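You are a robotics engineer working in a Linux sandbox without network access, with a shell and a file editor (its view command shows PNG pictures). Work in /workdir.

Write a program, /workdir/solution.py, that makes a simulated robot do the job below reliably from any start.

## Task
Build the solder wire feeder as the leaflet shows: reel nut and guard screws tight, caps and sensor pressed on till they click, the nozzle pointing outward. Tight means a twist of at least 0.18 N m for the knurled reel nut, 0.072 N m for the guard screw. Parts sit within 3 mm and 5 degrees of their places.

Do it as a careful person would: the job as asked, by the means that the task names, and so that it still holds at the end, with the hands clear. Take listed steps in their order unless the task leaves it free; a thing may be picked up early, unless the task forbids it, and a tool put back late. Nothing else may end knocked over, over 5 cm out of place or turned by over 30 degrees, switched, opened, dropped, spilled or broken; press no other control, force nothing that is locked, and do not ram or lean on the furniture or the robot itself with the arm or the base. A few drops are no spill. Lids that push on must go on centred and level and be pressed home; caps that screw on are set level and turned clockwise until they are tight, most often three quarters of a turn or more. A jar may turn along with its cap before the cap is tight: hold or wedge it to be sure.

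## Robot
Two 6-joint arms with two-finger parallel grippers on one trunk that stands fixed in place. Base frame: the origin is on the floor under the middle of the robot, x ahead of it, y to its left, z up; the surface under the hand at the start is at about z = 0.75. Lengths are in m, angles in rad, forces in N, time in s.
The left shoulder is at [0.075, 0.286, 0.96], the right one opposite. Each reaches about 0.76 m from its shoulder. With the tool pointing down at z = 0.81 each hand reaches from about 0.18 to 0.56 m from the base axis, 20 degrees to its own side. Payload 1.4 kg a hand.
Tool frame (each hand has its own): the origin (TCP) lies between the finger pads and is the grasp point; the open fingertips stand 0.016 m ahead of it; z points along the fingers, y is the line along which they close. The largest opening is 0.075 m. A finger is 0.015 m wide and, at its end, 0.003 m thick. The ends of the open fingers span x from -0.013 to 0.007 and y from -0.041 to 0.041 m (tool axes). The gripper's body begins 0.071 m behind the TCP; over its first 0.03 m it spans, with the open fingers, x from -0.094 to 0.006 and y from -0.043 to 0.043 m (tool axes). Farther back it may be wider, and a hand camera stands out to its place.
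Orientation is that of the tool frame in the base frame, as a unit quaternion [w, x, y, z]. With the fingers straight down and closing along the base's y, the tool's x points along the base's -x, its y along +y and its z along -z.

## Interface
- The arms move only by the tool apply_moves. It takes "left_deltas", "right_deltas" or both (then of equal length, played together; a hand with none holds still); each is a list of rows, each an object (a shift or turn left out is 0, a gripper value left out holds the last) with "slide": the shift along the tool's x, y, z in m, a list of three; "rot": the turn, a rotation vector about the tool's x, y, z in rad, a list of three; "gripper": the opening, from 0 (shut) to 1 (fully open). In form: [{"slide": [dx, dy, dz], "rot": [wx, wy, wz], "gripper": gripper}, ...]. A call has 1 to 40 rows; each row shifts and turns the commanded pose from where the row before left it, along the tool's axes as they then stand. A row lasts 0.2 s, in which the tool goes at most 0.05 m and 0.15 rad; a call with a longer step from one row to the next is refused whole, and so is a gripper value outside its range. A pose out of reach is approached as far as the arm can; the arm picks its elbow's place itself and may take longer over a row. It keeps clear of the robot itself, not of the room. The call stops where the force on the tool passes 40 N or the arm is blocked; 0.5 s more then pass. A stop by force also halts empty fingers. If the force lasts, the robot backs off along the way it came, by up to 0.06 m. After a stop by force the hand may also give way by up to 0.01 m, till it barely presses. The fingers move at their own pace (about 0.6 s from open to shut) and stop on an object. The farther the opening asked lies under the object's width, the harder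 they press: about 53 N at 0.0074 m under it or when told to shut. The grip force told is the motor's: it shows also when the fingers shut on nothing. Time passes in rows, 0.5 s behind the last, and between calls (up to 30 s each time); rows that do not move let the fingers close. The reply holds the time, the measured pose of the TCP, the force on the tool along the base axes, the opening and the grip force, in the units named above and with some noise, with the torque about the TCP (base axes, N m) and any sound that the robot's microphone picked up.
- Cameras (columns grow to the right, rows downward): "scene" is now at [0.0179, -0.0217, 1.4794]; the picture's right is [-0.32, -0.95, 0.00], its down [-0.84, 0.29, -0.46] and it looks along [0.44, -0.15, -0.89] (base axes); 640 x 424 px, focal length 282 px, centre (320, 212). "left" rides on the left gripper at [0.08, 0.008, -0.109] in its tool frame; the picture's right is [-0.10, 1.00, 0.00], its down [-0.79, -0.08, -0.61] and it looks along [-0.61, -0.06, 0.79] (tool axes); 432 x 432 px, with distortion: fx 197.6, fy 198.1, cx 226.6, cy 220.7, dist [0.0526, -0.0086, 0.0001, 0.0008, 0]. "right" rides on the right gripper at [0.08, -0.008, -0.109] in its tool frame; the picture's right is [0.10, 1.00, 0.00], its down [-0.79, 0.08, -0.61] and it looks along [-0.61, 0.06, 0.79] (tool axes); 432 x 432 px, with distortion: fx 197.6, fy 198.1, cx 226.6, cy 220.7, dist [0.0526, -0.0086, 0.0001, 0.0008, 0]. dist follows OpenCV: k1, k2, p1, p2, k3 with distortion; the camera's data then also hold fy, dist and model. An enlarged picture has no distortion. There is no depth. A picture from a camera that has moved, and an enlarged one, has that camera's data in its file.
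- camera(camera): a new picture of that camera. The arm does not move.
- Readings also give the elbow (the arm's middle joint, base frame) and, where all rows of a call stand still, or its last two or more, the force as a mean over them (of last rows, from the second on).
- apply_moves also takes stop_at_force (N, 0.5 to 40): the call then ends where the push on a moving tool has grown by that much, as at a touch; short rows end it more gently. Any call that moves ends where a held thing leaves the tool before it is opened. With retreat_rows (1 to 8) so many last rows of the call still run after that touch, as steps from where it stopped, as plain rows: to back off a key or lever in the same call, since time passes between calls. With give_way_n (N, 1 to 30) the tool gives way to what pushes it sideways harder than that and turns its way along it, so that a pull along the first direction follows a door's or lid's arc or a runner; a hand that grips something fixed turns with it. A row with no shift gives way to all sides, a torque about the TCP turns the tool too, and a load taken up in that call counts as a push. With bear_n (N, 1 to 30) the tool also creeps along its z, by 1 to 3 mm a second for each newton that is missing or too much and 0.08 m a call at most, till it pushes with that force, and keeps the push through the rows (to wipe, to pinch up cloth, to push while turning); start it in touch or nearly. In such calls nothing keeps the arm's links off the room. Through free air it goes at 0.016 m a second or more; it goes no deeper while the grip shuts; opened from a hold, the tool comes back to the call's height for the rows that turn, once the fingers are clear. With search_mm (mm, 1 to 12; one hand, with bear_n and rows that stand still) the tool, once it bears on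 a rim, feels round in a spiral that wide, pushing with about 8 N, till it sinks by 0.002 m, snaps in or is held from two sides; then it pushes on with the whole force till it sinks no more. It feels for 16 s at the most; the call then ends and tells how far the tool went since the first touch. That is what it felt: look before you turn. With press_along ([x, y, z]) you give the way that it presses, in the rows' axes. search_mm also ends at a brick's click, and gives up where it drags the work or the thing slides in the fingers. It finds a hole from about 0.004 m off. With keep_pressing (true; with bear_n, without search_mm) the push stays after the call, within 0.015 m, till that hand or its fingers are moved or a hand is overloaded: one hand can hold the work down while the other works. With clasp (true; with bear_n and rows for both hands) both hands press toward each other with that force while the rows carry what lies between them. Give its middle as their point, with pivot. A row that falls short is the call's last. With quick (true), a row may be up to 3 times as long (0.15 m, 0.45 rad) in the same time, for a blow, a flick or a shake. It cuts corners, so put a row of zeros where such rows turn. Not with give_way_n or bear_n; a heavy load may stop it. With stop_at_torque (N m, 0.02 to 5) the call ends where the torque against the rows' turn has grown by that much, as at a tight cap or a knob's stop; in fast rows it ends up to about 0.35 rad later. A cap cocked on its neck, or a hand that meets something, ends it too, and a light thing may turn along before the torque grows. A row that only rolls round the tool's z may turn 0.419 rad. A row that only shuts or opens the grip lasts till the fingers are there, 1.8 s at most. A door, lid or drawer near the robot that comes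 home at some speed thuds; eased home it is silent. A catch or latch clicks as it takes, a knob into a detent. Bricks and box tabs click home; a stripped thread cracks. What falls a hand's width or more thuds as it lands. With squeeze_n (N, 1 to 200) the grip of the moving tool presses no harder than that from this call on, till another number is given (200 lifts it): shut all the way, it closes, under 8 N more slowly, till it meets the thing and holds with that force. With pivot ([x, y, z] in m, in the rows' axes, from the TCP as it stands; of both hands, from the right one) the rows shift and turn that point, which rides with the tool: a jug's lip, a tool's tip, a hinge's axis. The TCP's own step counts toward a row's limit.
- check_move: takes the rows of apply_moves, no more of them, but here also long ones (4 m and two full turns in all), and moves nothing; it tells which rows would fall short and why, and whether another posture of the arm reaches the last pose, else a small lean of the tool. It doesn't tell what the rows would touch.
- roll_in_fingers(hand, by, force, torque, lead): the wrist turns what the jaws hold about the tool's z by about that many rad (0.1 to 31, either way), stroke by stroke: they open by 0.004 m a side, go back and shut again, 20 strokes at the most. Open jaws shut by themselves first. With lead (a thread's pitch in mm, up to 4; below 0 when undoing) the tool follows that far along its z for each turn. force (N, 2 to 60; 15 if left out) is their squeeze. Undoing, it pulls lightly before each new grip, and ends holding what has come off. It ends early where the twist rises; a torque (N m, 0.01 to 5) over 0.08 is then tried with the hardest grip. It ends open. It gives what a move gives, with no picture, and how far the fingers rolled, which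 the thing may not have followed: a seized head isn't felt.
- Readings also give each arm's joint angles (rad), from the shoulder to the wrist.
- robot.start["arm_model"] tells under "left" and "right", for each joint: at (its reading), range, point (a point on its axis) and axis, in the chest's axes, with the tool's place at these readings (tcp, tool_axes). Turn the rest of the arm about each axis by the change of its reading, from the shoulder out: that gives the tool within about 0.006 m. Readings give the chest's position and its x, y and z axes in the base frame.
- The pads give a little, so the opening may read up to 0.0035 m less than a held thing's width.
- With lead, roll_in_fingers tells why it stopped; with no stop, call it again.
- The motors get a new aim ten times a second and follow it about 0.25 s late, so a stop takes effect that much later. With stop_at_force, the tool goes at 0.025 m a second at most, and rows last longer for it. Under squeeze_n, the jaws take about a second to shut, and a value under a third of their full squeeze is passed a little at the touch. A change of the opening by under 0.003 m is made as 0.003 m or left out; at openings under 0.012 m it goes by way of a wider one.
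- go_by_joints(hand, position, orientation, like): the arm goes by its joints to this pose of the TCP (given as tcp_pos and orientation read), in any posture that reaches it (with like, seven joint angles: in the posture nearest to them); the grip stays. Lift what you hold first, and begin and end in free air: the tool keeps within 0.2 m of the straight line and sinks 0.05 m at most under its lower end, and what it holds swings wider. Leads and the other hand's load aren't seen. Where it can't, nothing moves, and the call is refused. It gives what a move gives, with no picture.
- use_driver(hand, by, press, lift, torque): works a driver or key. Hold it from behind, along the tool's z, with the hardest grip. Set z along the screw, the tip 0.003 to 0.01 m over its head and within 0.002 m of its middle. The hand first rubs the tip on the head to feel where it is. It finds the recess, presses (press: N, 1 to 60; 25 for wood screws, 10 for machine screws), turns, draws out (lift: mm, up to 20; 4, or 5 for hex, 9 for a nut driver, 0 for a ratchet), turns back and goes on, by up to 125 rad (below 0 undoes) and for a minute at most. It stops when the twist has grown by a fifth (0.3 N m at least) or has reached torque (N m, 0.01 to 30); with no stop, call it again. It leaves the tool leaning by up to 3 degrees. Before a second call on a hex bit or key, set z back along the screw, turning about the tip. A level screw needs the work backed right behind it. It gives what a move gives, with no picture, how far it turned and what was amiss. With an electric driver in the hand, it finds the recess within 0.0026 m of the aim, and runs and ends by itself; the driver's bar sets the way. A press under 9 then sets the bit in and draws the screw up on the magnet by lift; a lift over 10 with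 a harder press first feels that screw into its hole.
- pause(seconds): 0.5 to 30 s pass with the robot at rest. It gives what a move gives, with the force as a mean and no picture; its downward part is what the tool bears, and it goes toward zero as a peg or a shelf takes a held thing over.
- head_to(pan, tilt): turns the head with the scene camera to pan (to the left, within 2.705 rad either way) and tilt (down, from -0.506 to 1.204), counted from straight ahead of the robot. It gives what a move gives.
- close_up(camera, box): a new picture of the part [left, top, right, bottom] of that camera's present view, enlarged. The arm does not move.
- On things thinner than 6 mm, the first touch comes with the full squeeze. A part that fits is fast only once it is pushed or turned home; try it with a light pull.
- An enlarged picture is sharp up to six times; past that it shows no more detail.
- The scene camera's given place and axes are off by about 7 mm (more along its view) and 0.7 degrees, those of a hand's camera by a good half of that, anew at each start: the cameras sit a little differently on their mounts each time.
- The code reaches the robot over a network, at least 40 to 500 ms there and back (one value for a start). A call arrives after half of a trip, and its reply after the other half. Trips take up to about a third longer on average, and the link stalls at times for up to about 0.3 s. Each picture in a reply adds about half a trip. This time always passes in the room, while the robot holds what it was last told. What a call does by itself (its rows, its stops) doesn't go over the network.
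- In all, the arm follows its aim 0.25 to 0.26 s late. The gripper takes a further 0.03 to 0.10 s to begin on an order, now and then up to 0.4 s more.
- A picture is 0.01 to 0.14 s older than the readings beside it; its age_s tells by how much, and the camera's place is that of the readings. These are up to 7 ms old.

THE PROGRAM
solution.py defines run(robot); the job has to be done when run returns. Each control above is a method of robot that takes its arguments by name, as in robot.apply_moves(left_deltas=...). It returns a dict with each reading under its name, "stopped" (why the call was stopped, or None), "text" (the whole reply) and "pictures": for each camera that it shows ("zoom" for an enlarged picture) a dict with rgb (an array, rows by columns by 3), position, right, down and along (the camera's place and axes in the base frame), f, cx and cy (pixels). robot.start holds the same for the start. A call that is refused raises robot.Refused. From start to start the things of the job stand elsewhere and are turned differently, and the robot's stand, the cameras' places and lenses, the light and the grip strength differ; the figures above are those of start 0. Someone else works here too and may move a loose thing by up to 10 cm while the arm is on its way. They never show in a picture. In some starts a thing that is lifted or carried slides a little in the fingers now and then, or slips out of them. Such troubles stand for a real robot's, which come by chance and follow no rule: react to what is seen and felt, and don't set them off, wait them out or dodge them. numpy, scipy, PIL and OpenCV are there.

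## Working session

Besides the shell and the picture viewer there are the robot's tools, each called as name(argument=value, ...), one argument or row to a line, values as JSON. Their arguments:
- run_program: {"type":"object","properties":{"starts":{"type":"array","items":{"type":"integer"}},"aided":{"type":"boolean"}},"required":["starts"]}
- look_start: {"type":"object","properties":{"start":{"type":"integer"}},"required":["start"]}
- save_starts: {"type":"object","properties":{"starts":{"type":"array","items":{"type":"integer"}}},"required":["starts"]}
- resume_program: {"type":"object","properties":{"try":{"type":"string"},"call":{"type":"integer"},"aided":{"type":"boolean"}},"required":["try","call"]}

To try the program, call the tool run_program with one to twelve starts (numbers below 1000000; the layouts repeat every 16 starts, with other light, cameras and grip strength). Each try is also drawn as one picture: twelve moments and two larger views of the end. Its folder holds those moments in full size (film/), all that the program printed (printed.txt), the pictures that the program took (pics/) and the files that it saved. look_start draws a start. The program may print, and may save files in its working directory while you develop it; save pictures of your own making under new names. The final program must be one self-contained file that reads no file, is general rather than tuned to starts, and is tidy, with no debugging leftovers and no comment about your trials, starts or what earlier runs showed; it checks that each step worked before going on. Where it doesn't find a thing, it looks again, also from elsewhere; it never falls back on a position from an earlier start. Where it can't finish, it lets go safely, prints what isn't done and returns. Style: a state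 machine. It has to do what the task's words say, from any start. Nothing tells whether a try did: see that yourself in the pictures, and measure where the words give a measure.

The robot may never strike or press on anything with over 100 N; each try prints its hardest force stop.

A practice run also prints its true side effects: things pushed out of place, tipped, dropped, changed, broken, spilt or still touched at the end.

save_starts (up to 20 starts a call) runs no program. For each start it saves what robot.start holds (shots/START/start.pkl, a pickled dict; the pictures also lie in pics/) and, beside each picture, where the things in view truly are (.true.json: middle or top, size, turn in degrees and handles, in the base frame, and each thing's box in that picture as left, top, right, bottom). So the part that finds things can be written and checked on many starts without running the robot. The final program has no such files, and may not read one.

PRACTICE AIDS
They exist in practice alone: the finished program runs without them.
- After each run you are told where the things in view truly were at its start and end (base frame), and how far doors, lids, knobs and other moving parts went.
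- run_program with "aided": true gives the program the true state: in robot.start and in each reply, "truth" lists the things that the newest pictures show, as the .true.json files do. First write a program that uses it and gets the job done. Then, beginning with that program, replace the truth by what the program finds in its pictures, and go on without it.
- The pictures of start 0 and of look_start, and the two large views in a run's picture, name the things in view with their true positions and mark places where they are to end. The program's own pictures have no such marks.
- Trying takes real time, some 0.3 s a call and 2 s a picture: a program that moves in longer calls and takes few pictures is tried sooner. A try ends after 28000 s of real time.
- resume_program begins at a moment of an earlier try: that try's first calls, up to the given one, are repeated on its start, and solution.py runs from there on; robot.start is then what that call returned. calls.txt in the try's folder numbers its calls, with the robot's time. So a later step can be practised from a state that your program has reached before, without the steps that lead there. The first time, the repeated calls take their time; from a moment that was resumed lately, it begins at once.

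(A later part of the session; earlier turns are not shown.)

```bash
cd /workdir && cat src/g_room.py src/h_plan.py
```

```text
# ---------------------------------------------------------------- keeping clear

def finger_points():
    """Points on the two faces of the finger on the +y side, with the jaws shut."""
    points = []
    for z in (16, 13, 9, 4, -1, -6, -11, -17, -23, -29, -35, -41, -48, -56):
        back = np.interp(z, (-56, -40, -11, 4, 16), (-64, -51, -28, -16.5, -3.3))
        thick = np.interp(z, (-56, -40, -11, 16), (38, 20, 8, 3))
        points += [(x, y, z) for x in np.linspace(back, 7.4, int((7.4 - back) / 6.5) + 2) for y in (0, thick)]
    return np.array(points) * MM


def box_points(low, high):
    """Points on the faces of a box."""
    grid = np.stack(np.meshgrid(*(np.linspace(a, b, int((b - a) / 17) + 2) for a, b in zip(low, high))), -1)
    points = grid.reshape(-1, 3)
    return points[((points == low) | (points == high)).any(1)] * MM


FINGER = finger_points()
BODY = np.vstack([box_points((-90, -40, -105), (4, 40, -71)), box_points((-90, -40, -52), (-60, 40, -52)),
                  box_points((-72, -28, -240), (-16, 28, -120)), box_points((76, -20, -135), (102, 20, -109)),
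                  box_points((10, -10, -135), (70, 10, -135))])
LINE_OF_SIGHT = np.linspace((10, 0, -12), (70, 0, -110), 14) * MM
TRUNK = Shape([block(390, 800, 0, 140, (-40, 0)), block(240, 500, 0, 700, (-120, 0))] +
              [cylinder(100, 0, 260, (60, y), sides=12) for y in (300, -300)], spacing=200)
TRUNK_POSE = shift(z=0.75)
WRIST_BALLS = np.array([(-44, 0, -200, 90), (-44, 0, -130, 102), (-75, 30, -80, 30), (-75, -30, -80, 30),
                        (-25, 0, -35, 51), (89, 0, -122, 25)]) * MM


def fingers(opening):
    return np.vstack([(FINGER + (0, opening / 2, 0)) * (1, side, 1) for side in (1, -1)])


def slabs_of(things):
    """Each solid of each thing as its outline from above and the height of its top."""
    solids = [apply(frame, solid) for shape, frame, *_ in things for solid in shape.corners]
    return [(cv2.convexHull(np.float32(solid[:, :2]))[:, 0], solid[:, 2].max()) for solid in solids]


def slabs_of_clutter(view, mask, level):
    """Unknown patches in a picture, taken for heaps with steep sides."""
    mm = view.scale(view.on_level(view.size / 2, level)) * MM
    mask = grown(grown(mask, -3 * mm), 3 * mm)
    inside = cv2.distanceTransform(np.uint8(mask), cv2.DIST_L2, 3) / mm
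    depths = 0, 5, 10, 20, 35, 55, 80, 110, 140
    return [(view.on_level(line[::3], level)[:, :2], level + 2.2 * upper * MM)
            for depth, upper in zip(depths, depths[1:]) for line in blobs(inside > depth, 20)]


class Relief:
    """How high things stand, on grids that widen them by 1, 3, 6, 12 and 24 mm."""

    CORNER, EXTENT = np.array([-0.1, -0.85]), np.array([1.1, 1.6])
    CELLS = {1: MM, 3: MM, 6: 2 * MM, 12: 4 * MM, 24: 8 * MM}

    def __init__(self, level, slabs):
        self.level, self.layers = level, {}
        for margin, cell in self.CELLS.items():
            heights = np.full(np.int32(self.EXTENT / cell), level + (margin > 6) * 4 * MM, np.float32)
            for outline, top in sorted(slabs, key=lambda slab: slab[1]):
                cv2.fillPoly(heights, [np.int32((outline - self.CORNER) / cell)[:, ::-1]], float(top + margin * MM / 2))
            self.layers[margin] = cv2.dilate(heights, disc(round(margin * MM / cell)))

    def height(self, points, margin):
        layer = self.layers[margin]
        i, j = (((points[..., k] - self.CORNER[k]) / self.CELLS[margin]).astype(np.int32).clip(0, layer.shape[k] - 1)
                for k in (0, 1))
        return layer[i, j]

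    def hit(self, points, margin):
        """For each cloud of points, whether one of them is within that margin of something."""
        return (self.height(points, margin) > points[..., 2]).any(-1)

    def crowding(self, tools, opening):
        """What it costs to have the gripper at each pose: nothing in the open, endless in a collision."""
        cost = np.zeros(len(tools))
        for points, tolls in ((BODY, {12: np.inf, 24: 0.3}), (fingers(opening), {1: np.inf, 3: 1.0, 6: 0.3}),
                              (LINE_OF_SIGHT, {1: 1.0})):
            for chosen in np.array_split(np.flatnonzero(cost < np.inf), len(tools) // 1000 + 1):
                cloud = apply(np.float32(tools[chosen]), points)
                for margin, toll in tolls.items():
                    cost[chosen] += np.where(self.hit(cloud, margin), toll, 0)
        return cost

    def cost(self, arm, tools, opening, rise):
        """What it costs that arm to come down to each pose from that much above it."""
        flat = tools.reshape(-1, 4, 4)
        cost = np.maximum(strain(arm, flat), strain(arm, shift(z=rise) @ flat))
        reached = cost < np.inf
        cost[reached] += self.crowding(flat[reached], opening)
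        return cost.reshape(tools.shape[:-2])

    def route(self, arm, goal, opening, load=np.zeros((0, 3))):
        """Legs of joint angles to the goal's: up, across and down, no higher than needed."""
        start, best = arm.joints, (np.inf, None)
        ends, hand = arm.tool_at(np.array([start, goal])), np.vstack([fingers(opening), load])
        for height in self.level + np.array([0, 0.06, 0.085, 0.11, 0.135, 0.16, 0.2, 0.25, 0.3]):
            up, down = (arm.line(end, shift(z=max(height - end[2, 3], 0)) @ end) for end in ends)
            up[0], down[0] = start, goal
            legs, hits = [up, np.linspace(up[-1], down[-1], 40), down[::-1]], 0
            for leg, margins in zip(legs, ((1, 6), (12, 24), (1, 6))):
                tools = arm.tool_at(leg)
                hits += sum(self.hit(apply(tools, points), margin).sum() + 20 * self.hit(apply(tools, points), 1).sum()
                            for points, margin in zip((hand, BODY), margins))
            best = min(best, (hits, [leg for leg in legs if np.ptp(leg, axis=0).max() > 0.015] or legs[1:2]),
                       key=lambda one: one[0])
            if not hits:
                break
        return best[1]


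def room_from_trunk(arm, tools):
    """How far the wrist and the hand are from the plate under the arms and from the arm's own foot."""
    balls = apply(tools, WRIST_BALLS[:, :3])
    over_plate = norm((np.stack([balls[..., 0], abs(balls[..., 1]), balls[..., 2]], -1) - (0.165, 0.42, 0.87)).clip(0), axis=-1)
    beside_foot = norm(balls[..., :2] - shoulder(arm.side)[:2], axis=-1) - 0.051
    return (np.minimum(over_plate, beside_foot) - WRIST_BALLS[:, 3]).min(-1)


def strain(arm, tools):
    """What it costs an arm to hold each pose: more near its limits and on the far side, endless beyond them."""
    room, clear = slack(arm.solve(tools)), room_from_trunk(arm, tools)
    cost = np.exp(-room.clip(0) / (0.1, 0.1, 0.2, 0.06, 0.3, 0.15)).sum(-1) + np.exp(-clear.clip(0) / 0.01)
    return np.where((room.min(-1) > 0.03) & (clear > 0.002), cost + 4 * (arm.side * tools[..., 1, 3]).clip(0), np.inf)
# ---------------------------------------------------------------- planning the moves of a part

TILTS = radians([-30, -20, -10, 0, 10, 20, 28, 35, 40, 44])
FINGER_GAP = 4.5 * MM
PICK_RISE = 0.035
STAGING_COST = 2.5


class Grips:
    """The ways to hold a kind of part in one rest: tool poses in the part's frame, the widths held and their costs."""

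    def __init__(self, kind, up):
        self.kind, self.up, self.rest = kind, up, kind.resting(up)
        tools, widths, tolls = [], [], []
        for rank, line, width, place in kind.closings(up):
            centre = apply(self.rest, place)
            tips = max(centre[2] - 5 * MM, 0.8 * MM)
            for side, tilt in product((pi / 2, -pi / 2), TILTS):
                turn = pointing(heading(self.rest[:3, :3] @ line) + side, tilt)
                tool = shift(*centre) @ turn @ shift(-np.clip(1.5 + 6.5 * tilt, -3, 6.3) * MM, 0, -15 * MM)
                tool = inv(self.rest) @ shift(z=tips - apply(tool, FINGER)[:, 2].min()) @ tool
                if not kind.shape.juts_into(apply(tool, fingers(width + 2 * MM))):
                    tools.append(tool)
                    widths.append(width)
                    tolls.append((0, 0.2, 1)[min(rank, 2)])
        self.poses, self.widths, self.tolls = np.array(tools).reshape(-1, 4, 4), np.array(widths), np.array(tolls)

    def set_down(self, up):
        """Which grips can stand the part in that rest, and the part's poses as they let go, leaning if need be."""
        rest, chosen, leaning = self.kind.resting(up), [], []
        for index, tool in enumerate(rest @ self.poses):
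            tilt = np.arctan2(-tool[2, 0], -tool[2, 2])
            lean = tilt - np.clip(tilt, TILTS[0], TILTS[-1])
            frame = pose(rot(lean * tool[:3, 1])) @ rest
            if abs(tool[2, 1]) < 0.05 and abs(lean) < 0.6 * self.kind.steadiness(up, tool[:3, 1]) + 1e-3:
                chosen.append(index)
                leaning.append(shift(z=-apply(frame, self.kind.shape.cloud)[:, 2].min()) @ frame)
        return np.array(chosen, int), np.array(leaning).reshape(-1, 4, 4)


class Move:
    """One carry: the arm, its grip, and where the part goes; rest is how it will lie if that is on the bench."""

    def __init__(self, cost, arm=None, grip=None, width=0.0, goal=None, rest=None):
        self.cost, self.arm, self.grip, self.width, self.goal, self.rest = cost, arm, grip, width, goal, rest


class Planner:
    """Finds the next carry that brings a part to one of its goals, by way of spots on the bench where needed."""

    def __init__(self, arms, relief, kind, goals, rise, spots):
        self.arms, self.relief, self.kind, self.goals, self.rise, self.spots = arms, relief, kind, goals, rise, spots

    def costs(self, arm, frames, grips, rise, chosen=slice(None)):
        """Per frame of the part and per grip."""
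        tools, widths = frames @ grips.poses[chosen], grips.widths[chosen]
        cost = np.full(tools.shape[:2], np.inf)
        for width in np.unique(widths):
            same = widths == width
            cost[:, same] = self.relief.cost(arm, tools[:, same], width + 2 * FINGER_GAP, rise)
        return cost + grips.tolls[chosen] / 2 + 0.25 * np.arccos(-tools[..., 2, 2].clip(-1, 1))

    def mounting(self, arm, grips):
        """Per grip, the best move that ends at a goal."""
        if not len(self.goals):
            return [Move(np.inf)] * len(grips.poses)
        cost = self.costs(arm, self.goals[:, None], grips, self.rise)
        tilts = np.arccos(-(self.goals[0] @ grips.poses)[:, 2, 2].clip(-1, 1))
        cost += self.kind.tilt_cost * tilts ** 2
        return [Move(column.min(), arm, grip, width, self.goals[column.argmin()])
                for column, grip, width in zip(cost.T, grips.poses, grips.widths)]

    def places(self, up):
        same_all_round = self.kind.folds == ROUND and abs(up[2]) > 0.9
        yaws = rz(radians(np.arange(0, 1 if same_all_round else 60 if self.kind.folds == 6 else 360, 20)))
        return np.array([shift(*spot) @ yaw for spot in self.spots for yaw in yaws])

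    def plan(self, frame, barred=(), must_stage=False):
        """The first move of the cheapest way from that pose; barred are (arm, grip) that have failed."""
        ups = self.kind.rests_from(frame[2, :3])
        grips = [Grips(self.kind, up) for up in ups]
        onward = {(arm, 0): self.mounting(arm, grips[0]) for arm in self.arms}
        here = {arm: self.costs(arm, frame[None, None], grips[0], PICK_RISE)[0]
                for arm in self.arms}
        for arm, grip in barred:
            here[arm] += [1.5 * (gap(grip, other)[1] < 0.3) for other in grips[0].poses]

        def best():
            cost, move = min(((cost + move.cost, move) for arm in self.arms
                              for cost, move in zip(here[arm], onward[arm, 0])),
                             key=lambda one: one[0], default=(np.inf, Move(np.inf)))
            return Move(cost, move.arm, move.grip, move.width, move.goal, move.rest)

        if best().cost > STAGING_COST + 1 and len(self.spots) or must_stage:
            onward.update({(arm, k): self.mounting(arm, grips[k]) for arm in self.arms for k in range(1, len(ups))})
            self.add_staging(grips, onward, must_stage)
        return best()

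    def add_staging(self, grips, onward, must_stage):
        """Improve the moves onward from each grip by those that set the part down and take it anew."""
        places = [self.places(one.up) for one in grips]
        take = {(arm, k): self.costs(arm, (places[k] @ one.rest)[:, None], one, PICK_RISE)
                for arm in self.arms for k, one in enumerate(grips)}
        puts = []
        for (k, one), (j, other) in product(enumerate(grips), repeat=2):
            chosen, leaning = one.set_down(other.up)
            if len(chosen) and (j == k or other.up[2] > one.up[2] + 0.1):
                lean = np.arccos((leaning[:, 2, :3] @ other.up).clip(-1, 1))
                for arm in self.arms:
                    cost = take[arm, k] if j == k else self.costs(arm, places[j][:, None] @ leaning, one, PICK_RISE, chosen)
                    puts.append((arm, k, j, chosen, leaning, cost + STAGING_COST + 2 * lean))
        for turn in range(3):
            worth = [np.min([(take[arm, k] + [move.cost for move in onward[arm, k]]).min(1, initial=np.inf)
                             for arm in self.arms], axis=0) for k in range(len(grips))]
            if must_stage:
                worth = [np.minimum(value, 20) for value in worth]
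                onward.update({(arm, 0): [Move(np.inf)] * len(grips[0].poses) for arm in self.arms})
            for arm, k, j, chosen, leaning, cost in puts:
                for index, frame, column in zip(chosen, leaning, cost.T + worth[j]):
                    if column.min() < onward[arm, k][index].cost:
                        place = places[j][column.argmin()]
                        onward[arm, k][index] = Move(column.min(), arm, grips[k].poses[index], grips[k].widths[index],
                                                     place @ frame, place @ grips[j].rest)
            if must_stage:
                break


def free_spots(relief, bench, radius, count=12):
    """Places on the bench with room for a part, spread over where the hands work best."""
    x, y = np.meshgrid(np.arange(0.22, 0.53, 0.01), np.arange(-0.56, 0.5, 0.01))
    spots = np.c_[x.ravel(), y.ravel(), 0 * x.ravel() + relief.level]
    taken = relief.layers[6] > relief.level + MM
    room = cv2.distanceTransform(np.uint8(~taken), cv2.DIST_L2, 5) * relief.CELLS[6]
    room = room[tuple(np.int32((spots[:, :2] - relief.CORNER) / relief.CELLS[6]).T)] - radius
    inland = np.array([cv2.pointPolygonTest(np.float32(bench[:, :2]), spot[:2], True) for spot in spots]) - radius
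    worth = room.clip(None, 0.05) + inland.clip(None, 0.06) / 2 - norm((spots[:, :2] - (0.3, 0)) * (0.3, 0.1), axis=1)
    worth[(room < 0.008) | (inland < 0.02)] = -np.inf
    chosen = []
    while len(chosen) < count and worth.max() > -np.inf:
        chosen.append(spots[worth.argmax()])
        worth[norm(spots - chosen[-1], axis=1) < 0.07] = -np.inf
    return chosen
```

```bash
cd /workdir && cat src/i_job.py; cat e2.py
```

```text
# ---------------------------------------------------------------- the job

HEAD = {"pan": -0.2, "tilt": 0.95}
AREA = (0.12, -0.72), (0.92, 0.58)


class Stuck(Exception):
    """The job can't go on."""


class Part:
    """A loose part on the bench, and the grips that have failed on it."""

    def __init__(self, kind, frame):
        self.kind, self.pose, self.barred = kind, frame, []


class Cell:
    """The robot and what is known of the bench, with the ways to look and to move about."""

    def __init__(self, robot):
        self.link, self.calibration = Link(robot), Calibration()
        self.arms = [Arm(self.link, name, self.calibration) for name in SIDES]
        self.scene_fix, self.stand, self.bench = np.eye(4), None, None
        self.loose, self.fitted, self.clutter = [], {}, []
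        self.random = np.random.default_rng(0)

    @property
    def level(self):
        return self.calibration.level

    @property
    def chassis(self):
        return self.calibration.chassis()

    def on_chassis(self, but=None):
        return [(step.kind.shape, self.chassis @ place, 0.5 * MM) for step, place in self.fitted.items() if step is not but]

    def on_bench(self, but=None):
        stand = [] if self.stand is None else [(TOOL_STAND, self.stand, MM)]
        return stand + [(part.kind.shape, part.pose, MM) for part in self.loose if part is not but]

    def things(self, but=None):
        return [(CHASSIS, self.chassis, MM)] + self.on_chassis(but) + self.on_bench(but)

    def relief(self, but=None):
        return Relief(self.level, slabs_of(self.things(but) + [(TRUNK, TRUNK_POSE)]) + self.clutter)

    def scene_picture(self):
        """The scene camera's picture, four times enlarged, its middle put together from close-ups."""
        whole = self.link("camera", camera="scene")["pictures"]["scene"]
        rgb = np.float32(cv2.resize(whole["rgb"], None, fx=4, fy=4, interpolation=cv2.INTER_CUBIC))
        for top, left in product((70, 176, 282), (80, 240, 400)):
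            tile = self.link("close_up", camera="scene", box=[left, top, left + 160, top + 106])["pictures"]["zoom"]
            patch = rgb[4 * top:4 * top + 424, 4 * left:4 * left + 640]
            dim = (patch.max(2) < 190) & (tile["rgb"].max(2) < 190)
            patch[:] = tile["rgb"] * ((patch[dim].sum() + 1) / (tile["rgb"][dim].sum() + 1))
        return dict(whole, rgb=rgb, f=4 * whole["f"], cx=4 * whole["cx"], cy=4 * whole["cy"])

    def from_above(self, picture):
        view = View(picture, self.scene_fix @ camera_pose(picture))
        return [view.from_above(*AREA, self.level, step) for step in (3 * MM, 0.8 * MM)]

    def park(self, arm):
        if abs(arm.joints - PARKED).max() > 0.1:
            arm.travel(self.relief().route(arm, PARKED, arm.width))

    def go(self, arm, goal, opening=None, load=None, but=None):
        """Bring a hand to a pose round what is in the way, the other being parked; true if it got there."""
        for other in self.arms:
            if other is not arm:
                self.park(other)
        points = np.zeros((0, 3)) if load is None else apply(load[1], load[0].point[::5])
        legs = self.relief(but).route(arm, arm.nearest(goal), max(arm.width, opening or 0), points)
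        return arm.travel(legs, opening, 1.0 if load is None else 0.8) and gap(arm.tool, goal)[0] < 0.012

    def vantage(self, arm, points, earlier=(), lowest=0.15):
        """A pose from which a hand's camera sees most of these points, unlike the earlier ones, and which it sees."""
        count, relief = 4000, self.relief()
        tools = pointing(self.random.uniform(-pi, pi, count), self.random.uniform(-0.3, 0.7, count))
        tools[:, :2, 3] = points[:, :2].mean(0) + self.random.normal(0, 0.11, (count, 2))
        tools[:, 2, 3] = self.level + lowest + self.random.uniform(0, 0.08, count)
        cost = strain(arm, tools)
        tools, cost = tools[cost < 1.2], cost[cost < 1.2]
        clear = ~relief.hit(apply(tools, np.vstack([BODY, fingers(FULLY_OPEN)[::3]])), 24)
        tools, cost = tools[clear], cost[clear]
        if not len(tools):
            return None, np.zeros(len(points), bool)
        cameras = tools @ arm.mount
        seen = apply(inv(cameras), points)
        flat, distance = seen[..., :2] / seen[..., 2:].clip(1e-3), norm(seen, axis=-1)
        shown = (abs(flat[..., 0]) < 0.85) & (flat[..., 1] > -0.9) & (flat[..., 1] < 0.1)
        rays = unit(cameras[:, None, :3, 3] - points)
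        shown &= ~relief.hit(points[:, None] + rays[:, :, None] * np.geomspace(0.006, 0.14, 14)[:, None], 1)
        worth = 4 * (shown / (1 + (distance / 0.3) ** 2)).mean(1) - 0.5 * cost
        if len(earlier):
            worth += 0.6 * norm(arm.solve(tools)[:, None] - earlier, axis=-1).min(1).clip(0, 2) * shown.mean(1)
        return tools[worth.argmax()], shown[worth.argmax()]

    def sight_chassis(self, arm, around, span, load=()):
        """Look at the chassis round these points and learn from it; its pose as seen from here, or None."""
        view, expected = arm.look(around), self.chassis
        others = [arm.jaws(1.5 * MM)] + self.on_chassis() + self.on_bench() + list(load)
        leeway, fits = (span / 2,) * 3 + (2.5 * span,) * 3, []
        for start in (expected, slide_match(view, CHASSIS, expected, others, span)[0]):
            rough = Fit([view], CHASSIS, start, leeway, others, reach=np.clip(500 * span, 5, 16))
            fits.append(Fit([view], CHASSIS, rough.pose, leeway, others, expected=start, reach=4))
        fit = max(fits, key=lambda one: one.quality)
        if fit.quality < 0.62 or fit.length < 250:
            return None
        seen = inv(arm.tool) @ fit.pose
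        self.calibration.learn(arm, fit)
        return arm.tool @ seen


class Job(Cell):
    """The state machine. Each state is a method that returns the next one."""

    def __init__(self, robot):
        super().__init__(robot)
        self.todo, self.tries = list(STEPS), Counter()
        self.picture = self.part = self.move = self.held = None

    @property
    def step(self):
        return self.todo[0]

    def attempt(self, what, most):
        self.tries[len(self.todo), what] += 1
        if self.tries[len(self.todo), what] > most:
            raise Stuck(what)

    def begin(self):
        rows = {arm.name + "_deltas": arm.rows([np.linspace(arm.joints, PARKED, 30)]) for arm in self.arms}
        count = max(map(len, rows.values()))
        self.link("apply_moves", **{key: some + [{}] * (count - len(some)) for key, some in rows.items()})
        self.link("head_to", **HEAD)
        for arm in self.arms:
            arm.aim = arm.read
            if not (arm.find_camera() or arm.find_camera()):
                raise Stuck("a hand's camera doesn't show its fingers")
        return self.find_fixtures

    def find_fixtures(self):
        self.attempt("the chassis isn't found", 4)
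        self.picture = self.scene_picture()
        coarse, fine = self.from_above(self.picture)
        self.bench = bench_outline(fine, self.level)
        stand = find_tool_stand(coarse, fine, self.level)
        self.stand = stand.pose if stand and stand.quality > 0.4 else None
        found = find_chassis(coarse, fine, self.level, self.on_bench())
        if found.quality < 0.6:
            return self.find_fixtures
        self.calibration.place_chassis(found.pose, 0.012, 0.02)
        self.clutter = slabs_of_clutter(fine, fine.cover([self.bench]) & ~fine.green & ~fine.mask(self.things(), 8),
                                        self.level)
        deck = apply(self.chassis, rectangle(200, 80, DECK + 8) * MM)
        for arm in self.arms:
            earlier = []
            for _ in range(6):
                goal, _ = self.vantage(arm, deck, earlier)
                if goal is None or len(earlier) == 3:
                    break
                self.go(arm, goal)
                if self.sight_chassis(arm, apply(self.chassis, CHASSIS.cloud), 0.02 if earlier else 0.045) is not None:
                    earlier.append(arm.joints)
            if not earlier:
                return self.find_fixtures
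        self.scene_fix = self.chassis @ inv(found.pose) @ self.scene_fix
        if self.stand is not None:
            self.stand = self.chassis @ inv(found.pose) @ self.stand
        return self.take_stock

    def survey(self):
        self.attempt("the %s isn't found" % self.step.kind.name, 6)
        for arm in self.arms:
            self.park(arm)
        self.picture = self.scene_picture()
        return self.take_stock

    def take_stock(self):
        _, view = self.from_above(self.picture)
        self.picture, self.loose, self.bench = None, [], bench_outline(view, self.level)
        wanted = Counter(step.kind for step in self.todo if step not in self.fitted)
        found, left = find_parts(view, list(wanted), self.bench, self.things())
        for _, kind, frame in found:
            wanted[kind] -= 1
            if wanted[kind] >= 0:
                self.loose.append(Part(kind, frame))
        self.clutter = slabs_of_clutter(view, left, self.level)
        return self.choose

    def choose(self):
        if not self.todo:
            return self.finish
        step = self.step
        if step in self.fitted:
            return self.fasten
        plans = [(self.plan(part, step), part) for part in self.loose if part.kind is step.kind]
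        if not plans:
            return self.survey
        self.move, self.part = min(plans, key=lambda plan: plan[0].cost)
        if self.move.cost == np.inf:
            raise Stuck("the %s can't be reached" % step.kind.name)
        return self.pick

    def plan(self, part, step):
        relief = self.relief(part)
        spots = free_spots(relief, self.bench, part.kind.shape.radius)
        planner = Planner(self.arms, relief, part.kind, step.goals(self.chassis), step.rise, spots)
        return planner.plan(part.pose, part.barred)

    def sight_part(self, arm, part, span):
        """Look at a loose part and bring its pose up to date, in whatever rest it lies; true if it was seen."""
        kind, frame, others = part.kind, part.pose, [arm.jaws()] + self.things(part)
        view = arm.look(apply(frame, kind.shape.cloud), span + 2 * MM)
        score, seen = fit_lying(view, kind, frame, span, others, 0.002)
        foot = apply(frame, kind.shape.middle) * (1, 1, 0) + UP * apply(frame, kind.shape.cloud)[:, 2].min()
        for rest in kind.rests:
            if score < 0.62 and rest[2, :3] @ frame[2, :3] < 0.98:
                other, place = fit_lying(view, kind, shift(*foot) @ rest, span, others, 0.002)
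                score, seen = max((score, seen), (other - 0.1, place), key=lambda one: one[0])
        if score > 0.4:
            part.pose = kind.nearest_turn(seen, frame)
        return score > 0.4

    def feel_for(self, arm, part, grip):
        """Rest the fingertips on the bench beside a low part and, knowing the level, see exactly where it lies."""
        kind = part.kind
        if not arm.touch_down(part.pose @ grip):
            return False
        level = apply(arm.tool, fingers(arm.width))[:, 2].min()
        print("touch", level - self.level)
        view = arm.look(apply(part.pose, kind.shape.cloud), 0.008)
        score, seen = fit_lying(view, kind, standing(view, kind.shape, part.pose, level), 0.005,
                                [arm.jaws()] + self.things(part), 0.0003, yaws=[0])
        if score < 0.4:
            return False
        part.pose = seen
        distance, angle = gap(arm.tool, shift(z=arm.tool[2, 3] - (seen @ grip)[2, 3]) @ seen @ grip)
        if distance > 1.3 * MM or angle > 0.12:
            arm.glide(shift(z=3 * MM) @ arm.tool)
            arm.settle(shift(z=2.5 * MM) @ seen @ grip, MM, 2 * MM)
        return arm.glide(shift(z=-2 * MM) @ seen @ grip, 0.1, 0.0)

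    def pick(self):
        self.attempt("the %s can't be picked up" % self.part.kind.name, 16)
        part, move, arm, kind = self.part, self.move, self.move.arm, self.part.kind
        opening, expected = move.width + 2 * FINGER_GAP, part.pose
        if not self.go(arm, shift(z=PICK_RISE) @ part.pose @ move.grip, opening):
            return self.miss
        if not self.sight_part(arm, part, 0.012):
            self.loose.remove(part)
            return self.survey
        distance, angle = gap(expected, part.pose)
        if angle > 0.2 or distance > 0.003 and self.relief(part).cost(arm, (part.pose @ move.grip)[None], opening, 0.0)[0] > move.cost + 1:
            return self.choose
        if not arm.settle(shift(z=0.007) @ part.pose @ move.grip, 1.5 * MM, 3 * MM, 2):
            return self.miss
        there = self.feel_for(arm, part, move.grip) if kind is SCREW else arm.settle(part.pose @ move.grip, 1.2 * MM, 0.7 * MM)
        if not there or abs(arm.grip(0) - move.width + MM) > 2.5 * MM:
            return self.miss
        self.held = inv(move.grip)
        self.held[:3, 3] = (inv(arm.tool) @ part.pose)[:3, 3] * (1, 0, 1) + self.held[:3, 3] * (0, 1, 0)
        self.loose.remove(part)
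        arm.glide(shift(z=PICK_RISE) @ arm.tool)
        return self.hover if move.rest is None else self.stage

    def miss(self):
        """Back away from a grip that didn't work out, and prefer others from now on."""
        self.part.barred.append((self.move.arm, self.move.grip))
        self.let_go(PICK_RISE)
        return self.choose

    def carry(self, goal):
        """Carry the held part to that pose and see how it sits in the fingers; false if it has gone."""
        arm, shape = self.move.arm, self.part.kind.shape
        if arm.width > self.move.width - 4 * MM:
            self.go(arm, goal @ inv(self.held), load=(shape, self.held))
        view = arm.look(apply(arm.tool @ self.held, shape.cloud), 0.008)
        fit = fit_held(view, self.part.kind, arm.tool @ self.held, arm.tool, [arm.jaws()])
        if fit.quality > 0.45:
            self.held = inv(arm.tool) @ fit.pose
        return arm.width > self.move.width - 4 * MM

    def let_go(self, rise):
        arm, self.held = self.move.arm, None
        arm.grip(self.move.width + 2 * FINGER_GAP)
        arm.glide(shift(z=rise) @ arm.tool)

    def lost(self):
        self.held = None
        return self.survey

    def stage(self):
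        arm, part, goal = self.move.arm, self.part, self.move.goal
        if not self.carry(shift(z=0.02) @ goal):
            return self.lost
        arm.glide(shift(z=0.005) @ goal @ inv(self.held))
        arm.glide(shift(z=-2.5 * MM) @ goal @ inv(self.held), 0.08, 0.0)
        print("put", delta(arm.tool @ self.held, goal))
        self.let_go(PICK_RISE)
        self.loose.append(Part(part.kind, self.move.rest))
        return self.choose

    def hover(self):
        """Hold the part over its place and look at both."""
        self.attempt("the %s won't go on" % self.part.kind.name, 6)
        arm, step = self.move.arm, self.step
        self.target = inv(self.chassis) @ self.move.goal
        if not self.carry(shift(z=step.rise) @ self.move.goal):
            return self.lost
        deck = apply(step.place(self.chassis, 20 * MM), circle(160, 0, sides=8) * MM)
        self.sighted = self.sight_chassis(arm, deck, 0.008, [(step.kind.shape, arm.tool @ self.held, MM)])
        if self.sighted is None:
            raise Stuck("chassis lost")
        return self.insert

    def insert(self):
        arm, step, clicks = self.move.arm, self.step, self.link.clicks

        def tool(height):
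            return shift(z=height - step.start) @ self.sighted @ self.target @ inv(self.held)

        def height():
            print("  at", delta(arm.tool, tool(0)))
            return arm.tool[2, 3] - tool(0)[2, 3]

        arm.settle(tool(step.entry + 2.5 * MM), 0.6 * MM, 1.5 * MM, 4)
        arm.glide(tool(max(step.entry - 8 * MM, step.start - 3 * MM)), 0.07, 0.0)
        if height() > step.entry - 2.5 * MM:
            arm.press(9, search_mm=3)
        if step.start + 3 * MM < height() < step.entry - 2.5 * MM:
            arm.glide(shift(z=step.start - 3 * MM - height()) @ arm.tool, 0.2, 0.0)
        for force in (12, 18, 24, 30) if step.clicks else ():
            if self.link.clicks == clicks:
                arm.press(force)
        seated = self.link.clicks > clicks if step.clicks else height() < step.start + 2.5 * MM
        if not seated and arm.width > self.move.width - 4 * MM:
            arm.glide(shift(z=step.start + step.rise - height()) @ arm.tool, 0.3)
            return self.hover
        self.let_go(step.rise + 0.008)
        self.fitted[step] = self.target
        return self.check

    def check(self):
        step, arm = self.step, self.move.arm
        place = self.sighted @ self.fitted[step]
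        view = arm.look(apply(place, step.kind.shape.cloud), 0.012)
        Fit([view], step.kind.shape, place, (0.001, 0.001, 0.004, 0.01, 0.01, 0.05), [arm.jaws()] + self.things(step), reach=12)
        if not step.pitch:
            self.todo.pop(0)
        return self.choose

    def fasten(self):
        return None

    def finish(self):
        for arm in self.arms:
            self.park(arm)


def run(robot):
    state = Job(robot).begin
    while state:
        state = state()
def strokes(job,step,tilts):
    kind,place,relief=step.kind,job.chassis@job.fitted[step],job.relief(step); best=(0,)
    opening=kind.holds[0][1]+2*FINGER_GAP; az=radians(np.arange(0,360,5)); tips=.0125 if kind is SCREW else .004
    for tilt in tilts:
        tool=shift(z=tips+.003)@pointing(0,tilt)@shift(-np.clip(1.5+6.5*tilt,-3,6.3)*MM*(tilt!=0),0,-15*MM); tool=shift(z=tips-apply(tool,FINGER)[:,2].min())@tool
        for arm in job.arms:
            ok=relief.cost(arm,shift(*place[:3,3])@rz(az)@tool,opening,.025)<2.5
            for k in range(72):
                n=int(np.argmin(np.r_[np.roll(ok,-k),0]))
                if n>best[0]: best=(n,arm,tool,az[k]+radians(5*n/2))
    return best
def seen(job,arm,step,place,name):
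    view=arm.look(apply(place,step.kind.shape.cloud),.012); others=[arm.jaws()]+job.things(step)
    st,_=slide_match(view,step.kind.shape,place,others,.006)
    for r in (12,4): fit=Fit([view],step.kind.shape,st,(.002,.002,.004,.01,.01,.001),others,place,reach=r); st=fit.pose
    print('  ',name,'%.2f'%fit.quality,delta(fit.pose,place)); keep_view(name,view,pose=fit.pose,q=fit.quality,**fit.args); return fit.pose
def fasten(self):
    step=self.step; own=True; self.fitted[step][2,3]=step.start+DECK*MM
    n,arm,tool,az=strokes(self,step,[radians(25)] if step is STEPS[9] else [0]); print('range',n*5,arm.name)
    place=self.chassis@self.fitted[step]; opening=step.kind.holds[0][1]+2*FINGER_GAP
    self.go(arm,shift(*place[:3,3])@shift(z=.025)@rz(az)@tool,opening)
    C=self.sight_chassis(arm,apply(step.place(self.chassis,.02),circle(160,0,sides=8)*MM),.008); place=C@self.fitted[step]
    seen(self,arm,step,place,'before'); at=lambda a,dz=0: shift(*place[:3,3])@shift(z=dz)@rz(a)@tool
    if not own:
        arm.settle(at(az,-.002),.8*MM,.7*MM)
        for _ in range(4):
            reply=self.link('roll_in_fingers',hand=arm.name,by=31,torque=step.torque,lead=step.pitch); arm.aim=arm.read
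            print(delta(arm.tool,at(az)),arm.width,degrees(arm.joints))
            if 'twist' in reply['text'] or 'torque' in reply['text'].split('\n')[0]: break
    else:
        half=radians(min(n*5/2-5,65)); done=0; arc=lambda a,b,dz: arm.nearest(np.array([at(x,dz) for x in np.linspace(a,b,20)]))
        arm.settle(at(az+half,-.002),.8*MM,.7*MM)
        for k in range(45):
            dz=max(-.002-done/2/pi*step.pitch*MM,step.seat-step.start-.001)
            rows=[{'gripper':0.}]+arm.rows([arc(az+half,az-half,dz)])
            ok=arm.play(rows,0.,stop_at_torque=.06,squeeze_n=18); done+=2*half
            print(k,ok,delta(arm.tool,at(az-half,dz)),'w%.1f'%(arm.width*1000),arm.reading('torque')*100)
            a=heading((arm.tool@inv(tool))[:,0]); a=az+wrap(a-az)
            if not ok and k>3:
                arm.play([{'gripper':0.}]+arm.rows([arc(a,a-.5,dz)],.2),0.,stop_at_torque=step.torque,squeeze_n=200); print('final',delta(arm.tool,at(a,dz)),arm.reading('torque')*100)
                arm.grip(opening); break
            arm.play([{'gripper':opening/FULLY_OPEN}]+arm.rows([arc(a,az+half,dz+.001)]),0.)
    arm.glide(shift(z=.025)@arm.tool); arm.glide(at(az,.025))
    seen(self,arm,step,shift(z=step.seat-step.start)@place,'after')
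    self.todo.pop(0); return self.choose
Job.fasten=fasten
```

```bash
cd /workdir && cat dev_tail.py build.py show.py t18.py ed.py; cat dv.py
```

```text
# ================================================================ DEV
import pickle, io, base64, time, traceback, os, zlib
np.set_printoptions(precision=1, suppress=True, linewidth=200)
_print = print
class D: calls=0; log=open('log.txt','w'); fits=[]; job=None; n=0; shots=[]
def print(*a):
    D.log.write('[%d %.0fs] '%(D.calls,D.job.link.reply['time_s'] if D.job else 0)+' '.join('%.1fmm'%(x*1000) if isinstance(x,np.floating) else str(x) for x in a)+'\n'); D.log.flush()
def _names():
    return {**{id(k):('kind',i) for i,k in enumerate(KINDS)},**{id(k):('step',i) for i,k in enumerate(STEPS)},**{id(k.shape):('shape',i) for i,k in enumerate(KINDS)},id(CHASSIS):('g','CHASSIS'),id(TOOL_STAND):('g','TOOL_STAND'),id(DECK_PLATE):('g','DECK_PLATE'),
            **{id(v):('g',k) for k,v in globals().items() if isinstance(v,type) and v.__module__==__name__}}
def dumps(obj,robot=None):
    names=_names()
    class P(pickle.Pickler):
        def persistent_id(self,o):
            if robot is not None and o is robot: return ('robot',0)
            if type(o) is Shape and id(o) not in names: return ('jaws',getattr(o,'width',75))
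            return names.get(id(o))
    f=io.BytesIO(); P(f).dump(obj); return f.getvalue()
def loads(b,robot=None):
    class U(pickle.Unpickler):
        def persistent_load(self,p):
            t,i=p
            return robot if t=='robot' else KINDS[i] if t=='kind' else STEPS[i] if t=='step' else KINDS[i].shape if t=='shape' else jaws_shape(i) if t=='jaws' else globals()[i]
    return U(io.BytesIO(b)).load()
_js=jaws_shape
def jaws_shape(w):
    s=_js(w); s.width=w; return s
_call=Link.__call__
def _logged(self,control,**a):
    D.calls+=1
    r=_call(self,control,**a)
    extra=[l for l in r['text'].split('\n') if not any(l.startswith(p) for p in ('time_s','left_','right_','chest','head pan','left joints allow','right joints allow'))]
    if control not in('close_up','camera') and (r['stopped'] or extra): print('  ',control,{k:v for k,v in a.items() if 'deltas' not in k and k!='press_along'},'->',r['stopped'],' | '.join(extra)[:700])
    if 'truth' in r: D.truth=r['truth']
    return r
Link.__call__=_logged
_look=Arm.look
def _looked(self,*a,**k):
    p=self.read; v=_look(self,*a,**k)
    v.tag=D.calls; v.tool=self.tool; v.width=self.width; return v
Arm.look=_looked
def keep_view(name,view,**data):
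    if not hasattr(view,'tag'): return
    f='v%03d'%view.tag
    if not os.path.exists(f+'.jpg'): cv2.imwrite(f+'.jpg',np.uint8(view.rgb)[...,::-1],[cv2.IMWRITE_JPEG_QUALITY,98,cv2.IMWRITE_JPEG_SAMPLING_FACTOR,cv2.IMWRITE_JPEG_SAMPLING_FACTOR_444])
    D.shots.append(dict(data,name=name,tag=view.tag,f=view.f,cx=view.centre[0]+.5,cy=view.centre[1]+.5,camera=view.camera,tool=view.tool,width=view.width))
def delta(a,b,m=np.zeros(3),ax=np.eye(3)): return '%s %s'%((apply(a,m)-apply(b,m))@ax*1000,degrees(rotvec(a@inv(b)))@ax)
_fl=fit_lying
def fit_lying(view,kind,frame,span,others,*a,**k):
    s,T=_fl(view,kind,frame,span,others,*a,**k)
    if hasattr(view,'tag') and view.size[0]==432:
        print('   lying',kind.name,'%.2f'%s,delta(kind.nearest_turn(T,frame),frame,kind.shape.middle)); keep_view('lying',view,kind=kind,shape=kind.shape,start=frame,pose=T,others=others,q=s)
    return s,T
_fh=fit_held
def fit_held(view,kind,expected,tool,others,*a,**k):
    F=_fh(view,kind,expected,tool,others,*a,**k)
    print('   held',kind.name,'%.2f w%.1f'%(F.quality,view.width*1000),delta(F.pose,expected,kind.shape.middle,tool[:3,:3])); keep_view('held',view,kind=kind,shape=kind.shape,start=expected,pose=F.pose,others=others,q=F.quality)
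    return F
_Fi=Fit.__init__
def _fi(self,views,shape,start,leeway,others=(),*a,**k):
    _Fi(self,views,shape,start,leeway,others,*a,**k); self.view=views[0]; self.args=dict(shape=shape,start=start,others=others); D.last=self
Fit.__init__=_fi
_learn=Calibration.learn
def _learned(self,arm,fit):
    print('   chassis',arm.name,'%.2f %d'%(fit.quality,fit.length),delta(fit.pose,self.chassis(),apply(inv(fit.pose),arm.tool[:3,3])))
    keep_view('chassis',fit.view,pose=fit.pose,q=fit.quality,**fit.args); _learn(self,arm,fit)
Calibration.learn=_learned
_sc=Cell.sight_chassis
def _sighted(self,*a,**k):
    r=_sc(self,*a,**k)
    if r is None: F=D.last; print('   chassis NOT SEEN %.2f %d'%(F.quality,F.length)); keep_view('nochassis',F.view,pose=F.pose,q=F.quality,**F.args)
    return r
Cell.sight_chassis=_sighted
_settle=Arm.settle
def _settled(self,goal,*a,**k):
    c=D.calls; r=_settle(self,goal,*a,**k); print('   settle',D.calls-c,r,delta(self.tool,goal)); return r
Arm.settle=_settled
def tilt_of(T): return round(degrees(np.arctan2(-T[2,0],-T[2,2])))
RESUME=None
Link.clicks=0
def hook(job,state): return state
def run(robot):
    if RESUME:
        D.calls,name,job=loads(zlib.decompress(base64.b64decode(RESUME)),robot); job.link.reply={**job.link.reply,**robot.start}; state=getattr(job,name)
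    else: job=Job(robot); state=job.begin
    D.job=job; states={}; t0=time.time()
    try:
        while state:
            state=hook(job,state)
            if not state: break
            name=state.__name__; txt=''
            if name=='pick': m=job.move; txt='%s %s cost %.1f %s tilt %d>%d %s'%(job.part.kind.name,job.part.pose[:3,3]*1000,m.cost,m.arm.name,tilt_of(job.part.pose@m.grip),tilt_of(m.goal@m.grip),'mount' if m.rest is None else 'stage %s'%(m.rest[:2,3]*1000))
            print(name.upper(),txt)
            if getattr(job,'picture',None) is None:
                keep=job.link.reply; job.link.reply={k:v for k,v in keep.items() if k not in('pictures','truth','arm_model')}; states[D.calls,name]=zlib.compress(dumps((D.calls,name,job),robot)); job.link.reply=keep
            last=getattr(D,'last',None)
            state=job.advance(state) if hasattr(job,'advance') else state()
            if name=='check' and D.last is not last and not hasattr(job,'advance'):
                F=D.last; print('   seated %.2f'%F.quality,delta(F.pose,F.args['start'])); keep_view('check',F.view,pose=F.pose,q=F.quality,**F.args)
            if name=='take_stock': print('   stock',len(job.loose),[p.kind.name for p in job.loose] if len(job.loose)<6 else '')
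    except Exception as e:
        print(traceback.format_exc()); _print('ERROR',repr(e))
    finally:
        open('views.pkl','wb').write(dumps(D.shots)); pickle.dump(states,open('states.pkl','wb'))
        _print('left',len(job.todo),'calls',D.calls,'sim %.0fs real %.0fs'%(job.link.reply['time_s'],time.time()-t0))
import sys,glob,pickle,base64
# build.py            final program
# build.py dev [exp.py] [RUNDIR CALL STATE]
src=''.join(open(f).read().rstrip('\n')+'\n\n\n' for f in sorted(glob.glob('/workdir/src/[a-z]_*.py'))).rstrip('\n')+'\n'
a=sys.argv[1:]
if a:
    src+=open('/workdir/dev_tail.py').read(); a=a[1:]
    if a and a[0].endswith('.py'): src+=open(a[0]).read(); a=a[1:]
    if a:
        S=pickle.load(open(glob.glob(f'/workdir/runs/{a[0]}*/states.pkl')[0],'rb')); k=[k for k in S if k[0]==int(a[1]) and (len(a)<3 or k[1]==a[2])][0]
        src+='RESUME=%r\n'%base64.b64encode(S[k]).decode(); print('resume',k)
open('/workdir/solution.py','w').write(src); compile(src,'s','exec'); print(len(src.split('\n')),'lines')
from dv import *
# show.py RUN [from-to | tags.. | names..]
S=shots(sys.argv[1]); a=sys.argv[2:]
def ok(s): return not a or any(x==s['name'] or x==str(s['tag']) or ('-' in x and int(x.split('-')[0])<=s['tag']<=int(x.split('-')[1])) for x in a)
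S=[s for s in S if ok(s)][:30]; n=len(S)
sheet([draw(s['view'],[(s['shape'],s['pose'])],others=s['others'],text='%d %s %.2f'%(s['tag'],s['name'],s['q'])) for s in S],min(n,3) if n<7 else 4 if n<13 else 6,scale=1 if n<7 else .85 if n<13 else .7)
from dv import *
import time,sys
W=pickle.load(open('tmp/worlds.pkl','rb')); K={k.name:k for k in KINDS}
class R: start=pickle.load(open('shots/15/start.pkl','rb'))
L=Link(R); arms=[Arm(L,h,Calibration()) for h in SIDES]
def desc(arm,T): 
    q=arm.solve(T); return '%s t%d r%d'%(arm.name[0],round(degrees(np.arctan2(-T[2,0],-T[2,2]))),degrees(q[5]))
if __name__=='__main__':
  for st in map(int,sys.argv[1:]) if sys.argv[1:] else W:
    w=W[st]; C=w['chassis']; loose=[[K[n],T] for n,T in w['parts']]; fixed=[(CHASSIS,C),(TOOL_STAND,w['stand']),(TRUNK,TRUNK_POSE)]; out=[]; t0=time.time()
    for step in STEPS:
        c=[p for p in loose if p[0] is step.kind]
        if not c: out.append(step.kind.name+' MISSING'); continue
        p=c[0]; txt=''
        for n in range(4):
            rel=Relief(.75,slabs_of(fixed+[(k.shape,T) for k,T in loose if T is not p[1]])+w['clutter'])
            m=Planner(arms,rel,step.kind,step.goals(C),step.rise,free_spots(rel,w['bench'],step.kind.shape.radius)).plan(p[1])
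            if m.cost==np.inf: txt+=' NO PLAN'; break
            txt+=' [%.1f %s>%s]'%(m.cost,desc(m.arm,p[1]@m.grip),desc(m.arm,m.goal@m.grip)[2:])
            if m.rest is None: break
            p[1]=m.rest
        loose=[q for q in loose if q is not p]; fixed.append((step.kind.shape,step.place(C,step.seat)))
        if n or m.cost>3 or sys.argv[1:]: out.append(step.kind.name[-6:]+txt)
    print(st,'%.0fs'%(time.time()-t0),'; '.join(out))
def sub(f,a,b):
    f='/workdir/src/'+f+'.py' if '.' not in f else f
    s=open(f).read(); assert s.count(a)==1,(f,s.count(a),a); open(f,'w').write(s.replace(a,b))
def between(f,a,b,new):
    f='/workdir/src/'+f+'.py' if '.' not in f else f
    s=open(f).read(); assert s.count(a)==1,(f,s.count(a),a); i=s.index(a); j=len(s) if b is None else s.index(b,i+len(a)); open(f,'w').write(s[:i]+new+s[j:])
import pickle, json, glob, os, sys
_g={'__name__':'sol'}
for _f in sorted(glob.glob('/workdir/src/[a-z]_*.py')): exec(compile(open(_f).read(),_f,'exec'),_g)
globals().update({k:v for k,v in _g.items() if k!='__name__'})
def campose(pic): return camera_pose(pic)
def ortho(T): return T
def view_of(pic): return View(pic,campose(pic))
def view_file(f):
    p=json.load(open(f+'.json')); p['rgb']=cv2.imread(f+'.png')[...,::-1].copy(); return view_of(p)
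def loads(b,robot=None):
    import io
    class U(pickle.Unpickler):
        def persistent_load(self,p):
            t,i=p
            return robot if t=='robot' else KINDS[i] if t=='kind' else STEPS[i] if t=='step' else KINDS[i].shape if t=='shape' else jaws_shape(i) if t=='jaws' else _g[i]
    return U(io.BytesIO(b)).load()
def rundir(r): return glob.glob(f'/workdir/runs/{r}*')[0]
def shots(r):
    d=rundir(r); S=loads(open(d+'/views.pkl','rb').read())
    for s in S: s['view']=View(dict(s,rgb=cv2.imread(d+'/v%03d.jpg'%s['tag'])[...,::-1]),s['camera'])
    return S
def state(r,call,name=None):
    import zlib
    S=pickle.load(open(rundir(r)+'/states.pkl','rb')); k=[k for k in S if k[0]==call and name in(None,k[1])][0]
    return loads(zlib.decompress(S[k]))[2]
def delta(a,b,m=np.zeros(3),ax=np.eye(3)): return '%s %s'%((apply(a,m)-apply(b,m))@ax*1000,degrees(rotvec(a@inv(b)))@ax)
def draw(v,items,k=1,others=(),text=''):
    im=cv2.resize(np.uint8(v.rgb.clip(0,255)),None,fx=k,fy=k,interpolation=cv2.INTER_CUBIC)
    for sh,T in items:
        _,px,n,l=v.outline(sh,T,others,most=5000)
        for p in px: cv2.circle(im,tuple(np.int32(((p+.5)*k-.5)*8)),4,(255,0,255),-1,cv2.LINE_AA,3)
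    cv2.putText(im,text,(4,16),0,.55,(255,255,0),2)
    return im
def sheet(ims,cols,f='/workdir/tmp/a.png',scale=1):
    h=max(i.shape[0] for i in ims); w=max(i.shape[1] for i in ims)
    M=np.zeros((h*((len(ims)+cols-1)//cols),w*cols,3),np.uint8)
    for k,i in enumerate(ims): M[k//cols*h:k//cols*h+i.shape[0],k%cols*w:k%cols*w+i.shape[1]]=i
    if scale!=1: M=cv2.resize(M,None,fx=scale,fy=scale,interpolation=cv2.INTER_AREA)
    cv2.imwrite(f,M[...,::-1])
np.set_printoptions(precision=2,suppress=True,linewidth=170)
```

```bash
cd /workdir && export OMP_NUM_THREADS=1 && python show.py 017 && ls runs/017_start13 runs/017_start13/film && ls runs/ && nproc && free -g
```

```text
runs/017_start13:
calls.txt
film
film.png
log.txt
pics
printed.txt
solution.py
states.pkl
v258.jpg
v259.jpg
v296.jpg
views.pkl

runs/017_start13/film:
00_420s.png
01_444s.png
02_467s.png
03_499s.png
04_537s.png
05_574s.png
06_574s.png
07_612s.png
08_651s.png
09_691s.png
10_730s.png
11_743s.png
002_start1
003_start1
004_start1
005_start1
006_start6
006_start8
007_start13
008_start13
009_start15
009_start31
010_start32
010_start33
010_start34
010_start35
010_start36
010_start37
010_start38
010_start39
011_start40
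011_start41
011_start42
011_start43
011_start44
011_start45
011_start46
011_start47
012_start13
013_start13
014_start13
015_start13
016_start13
017_start13
1
               total        used        free      shared  buff/cache   available
Mem:               3           0           3           0           0           3
Swap:              0           0           0
```

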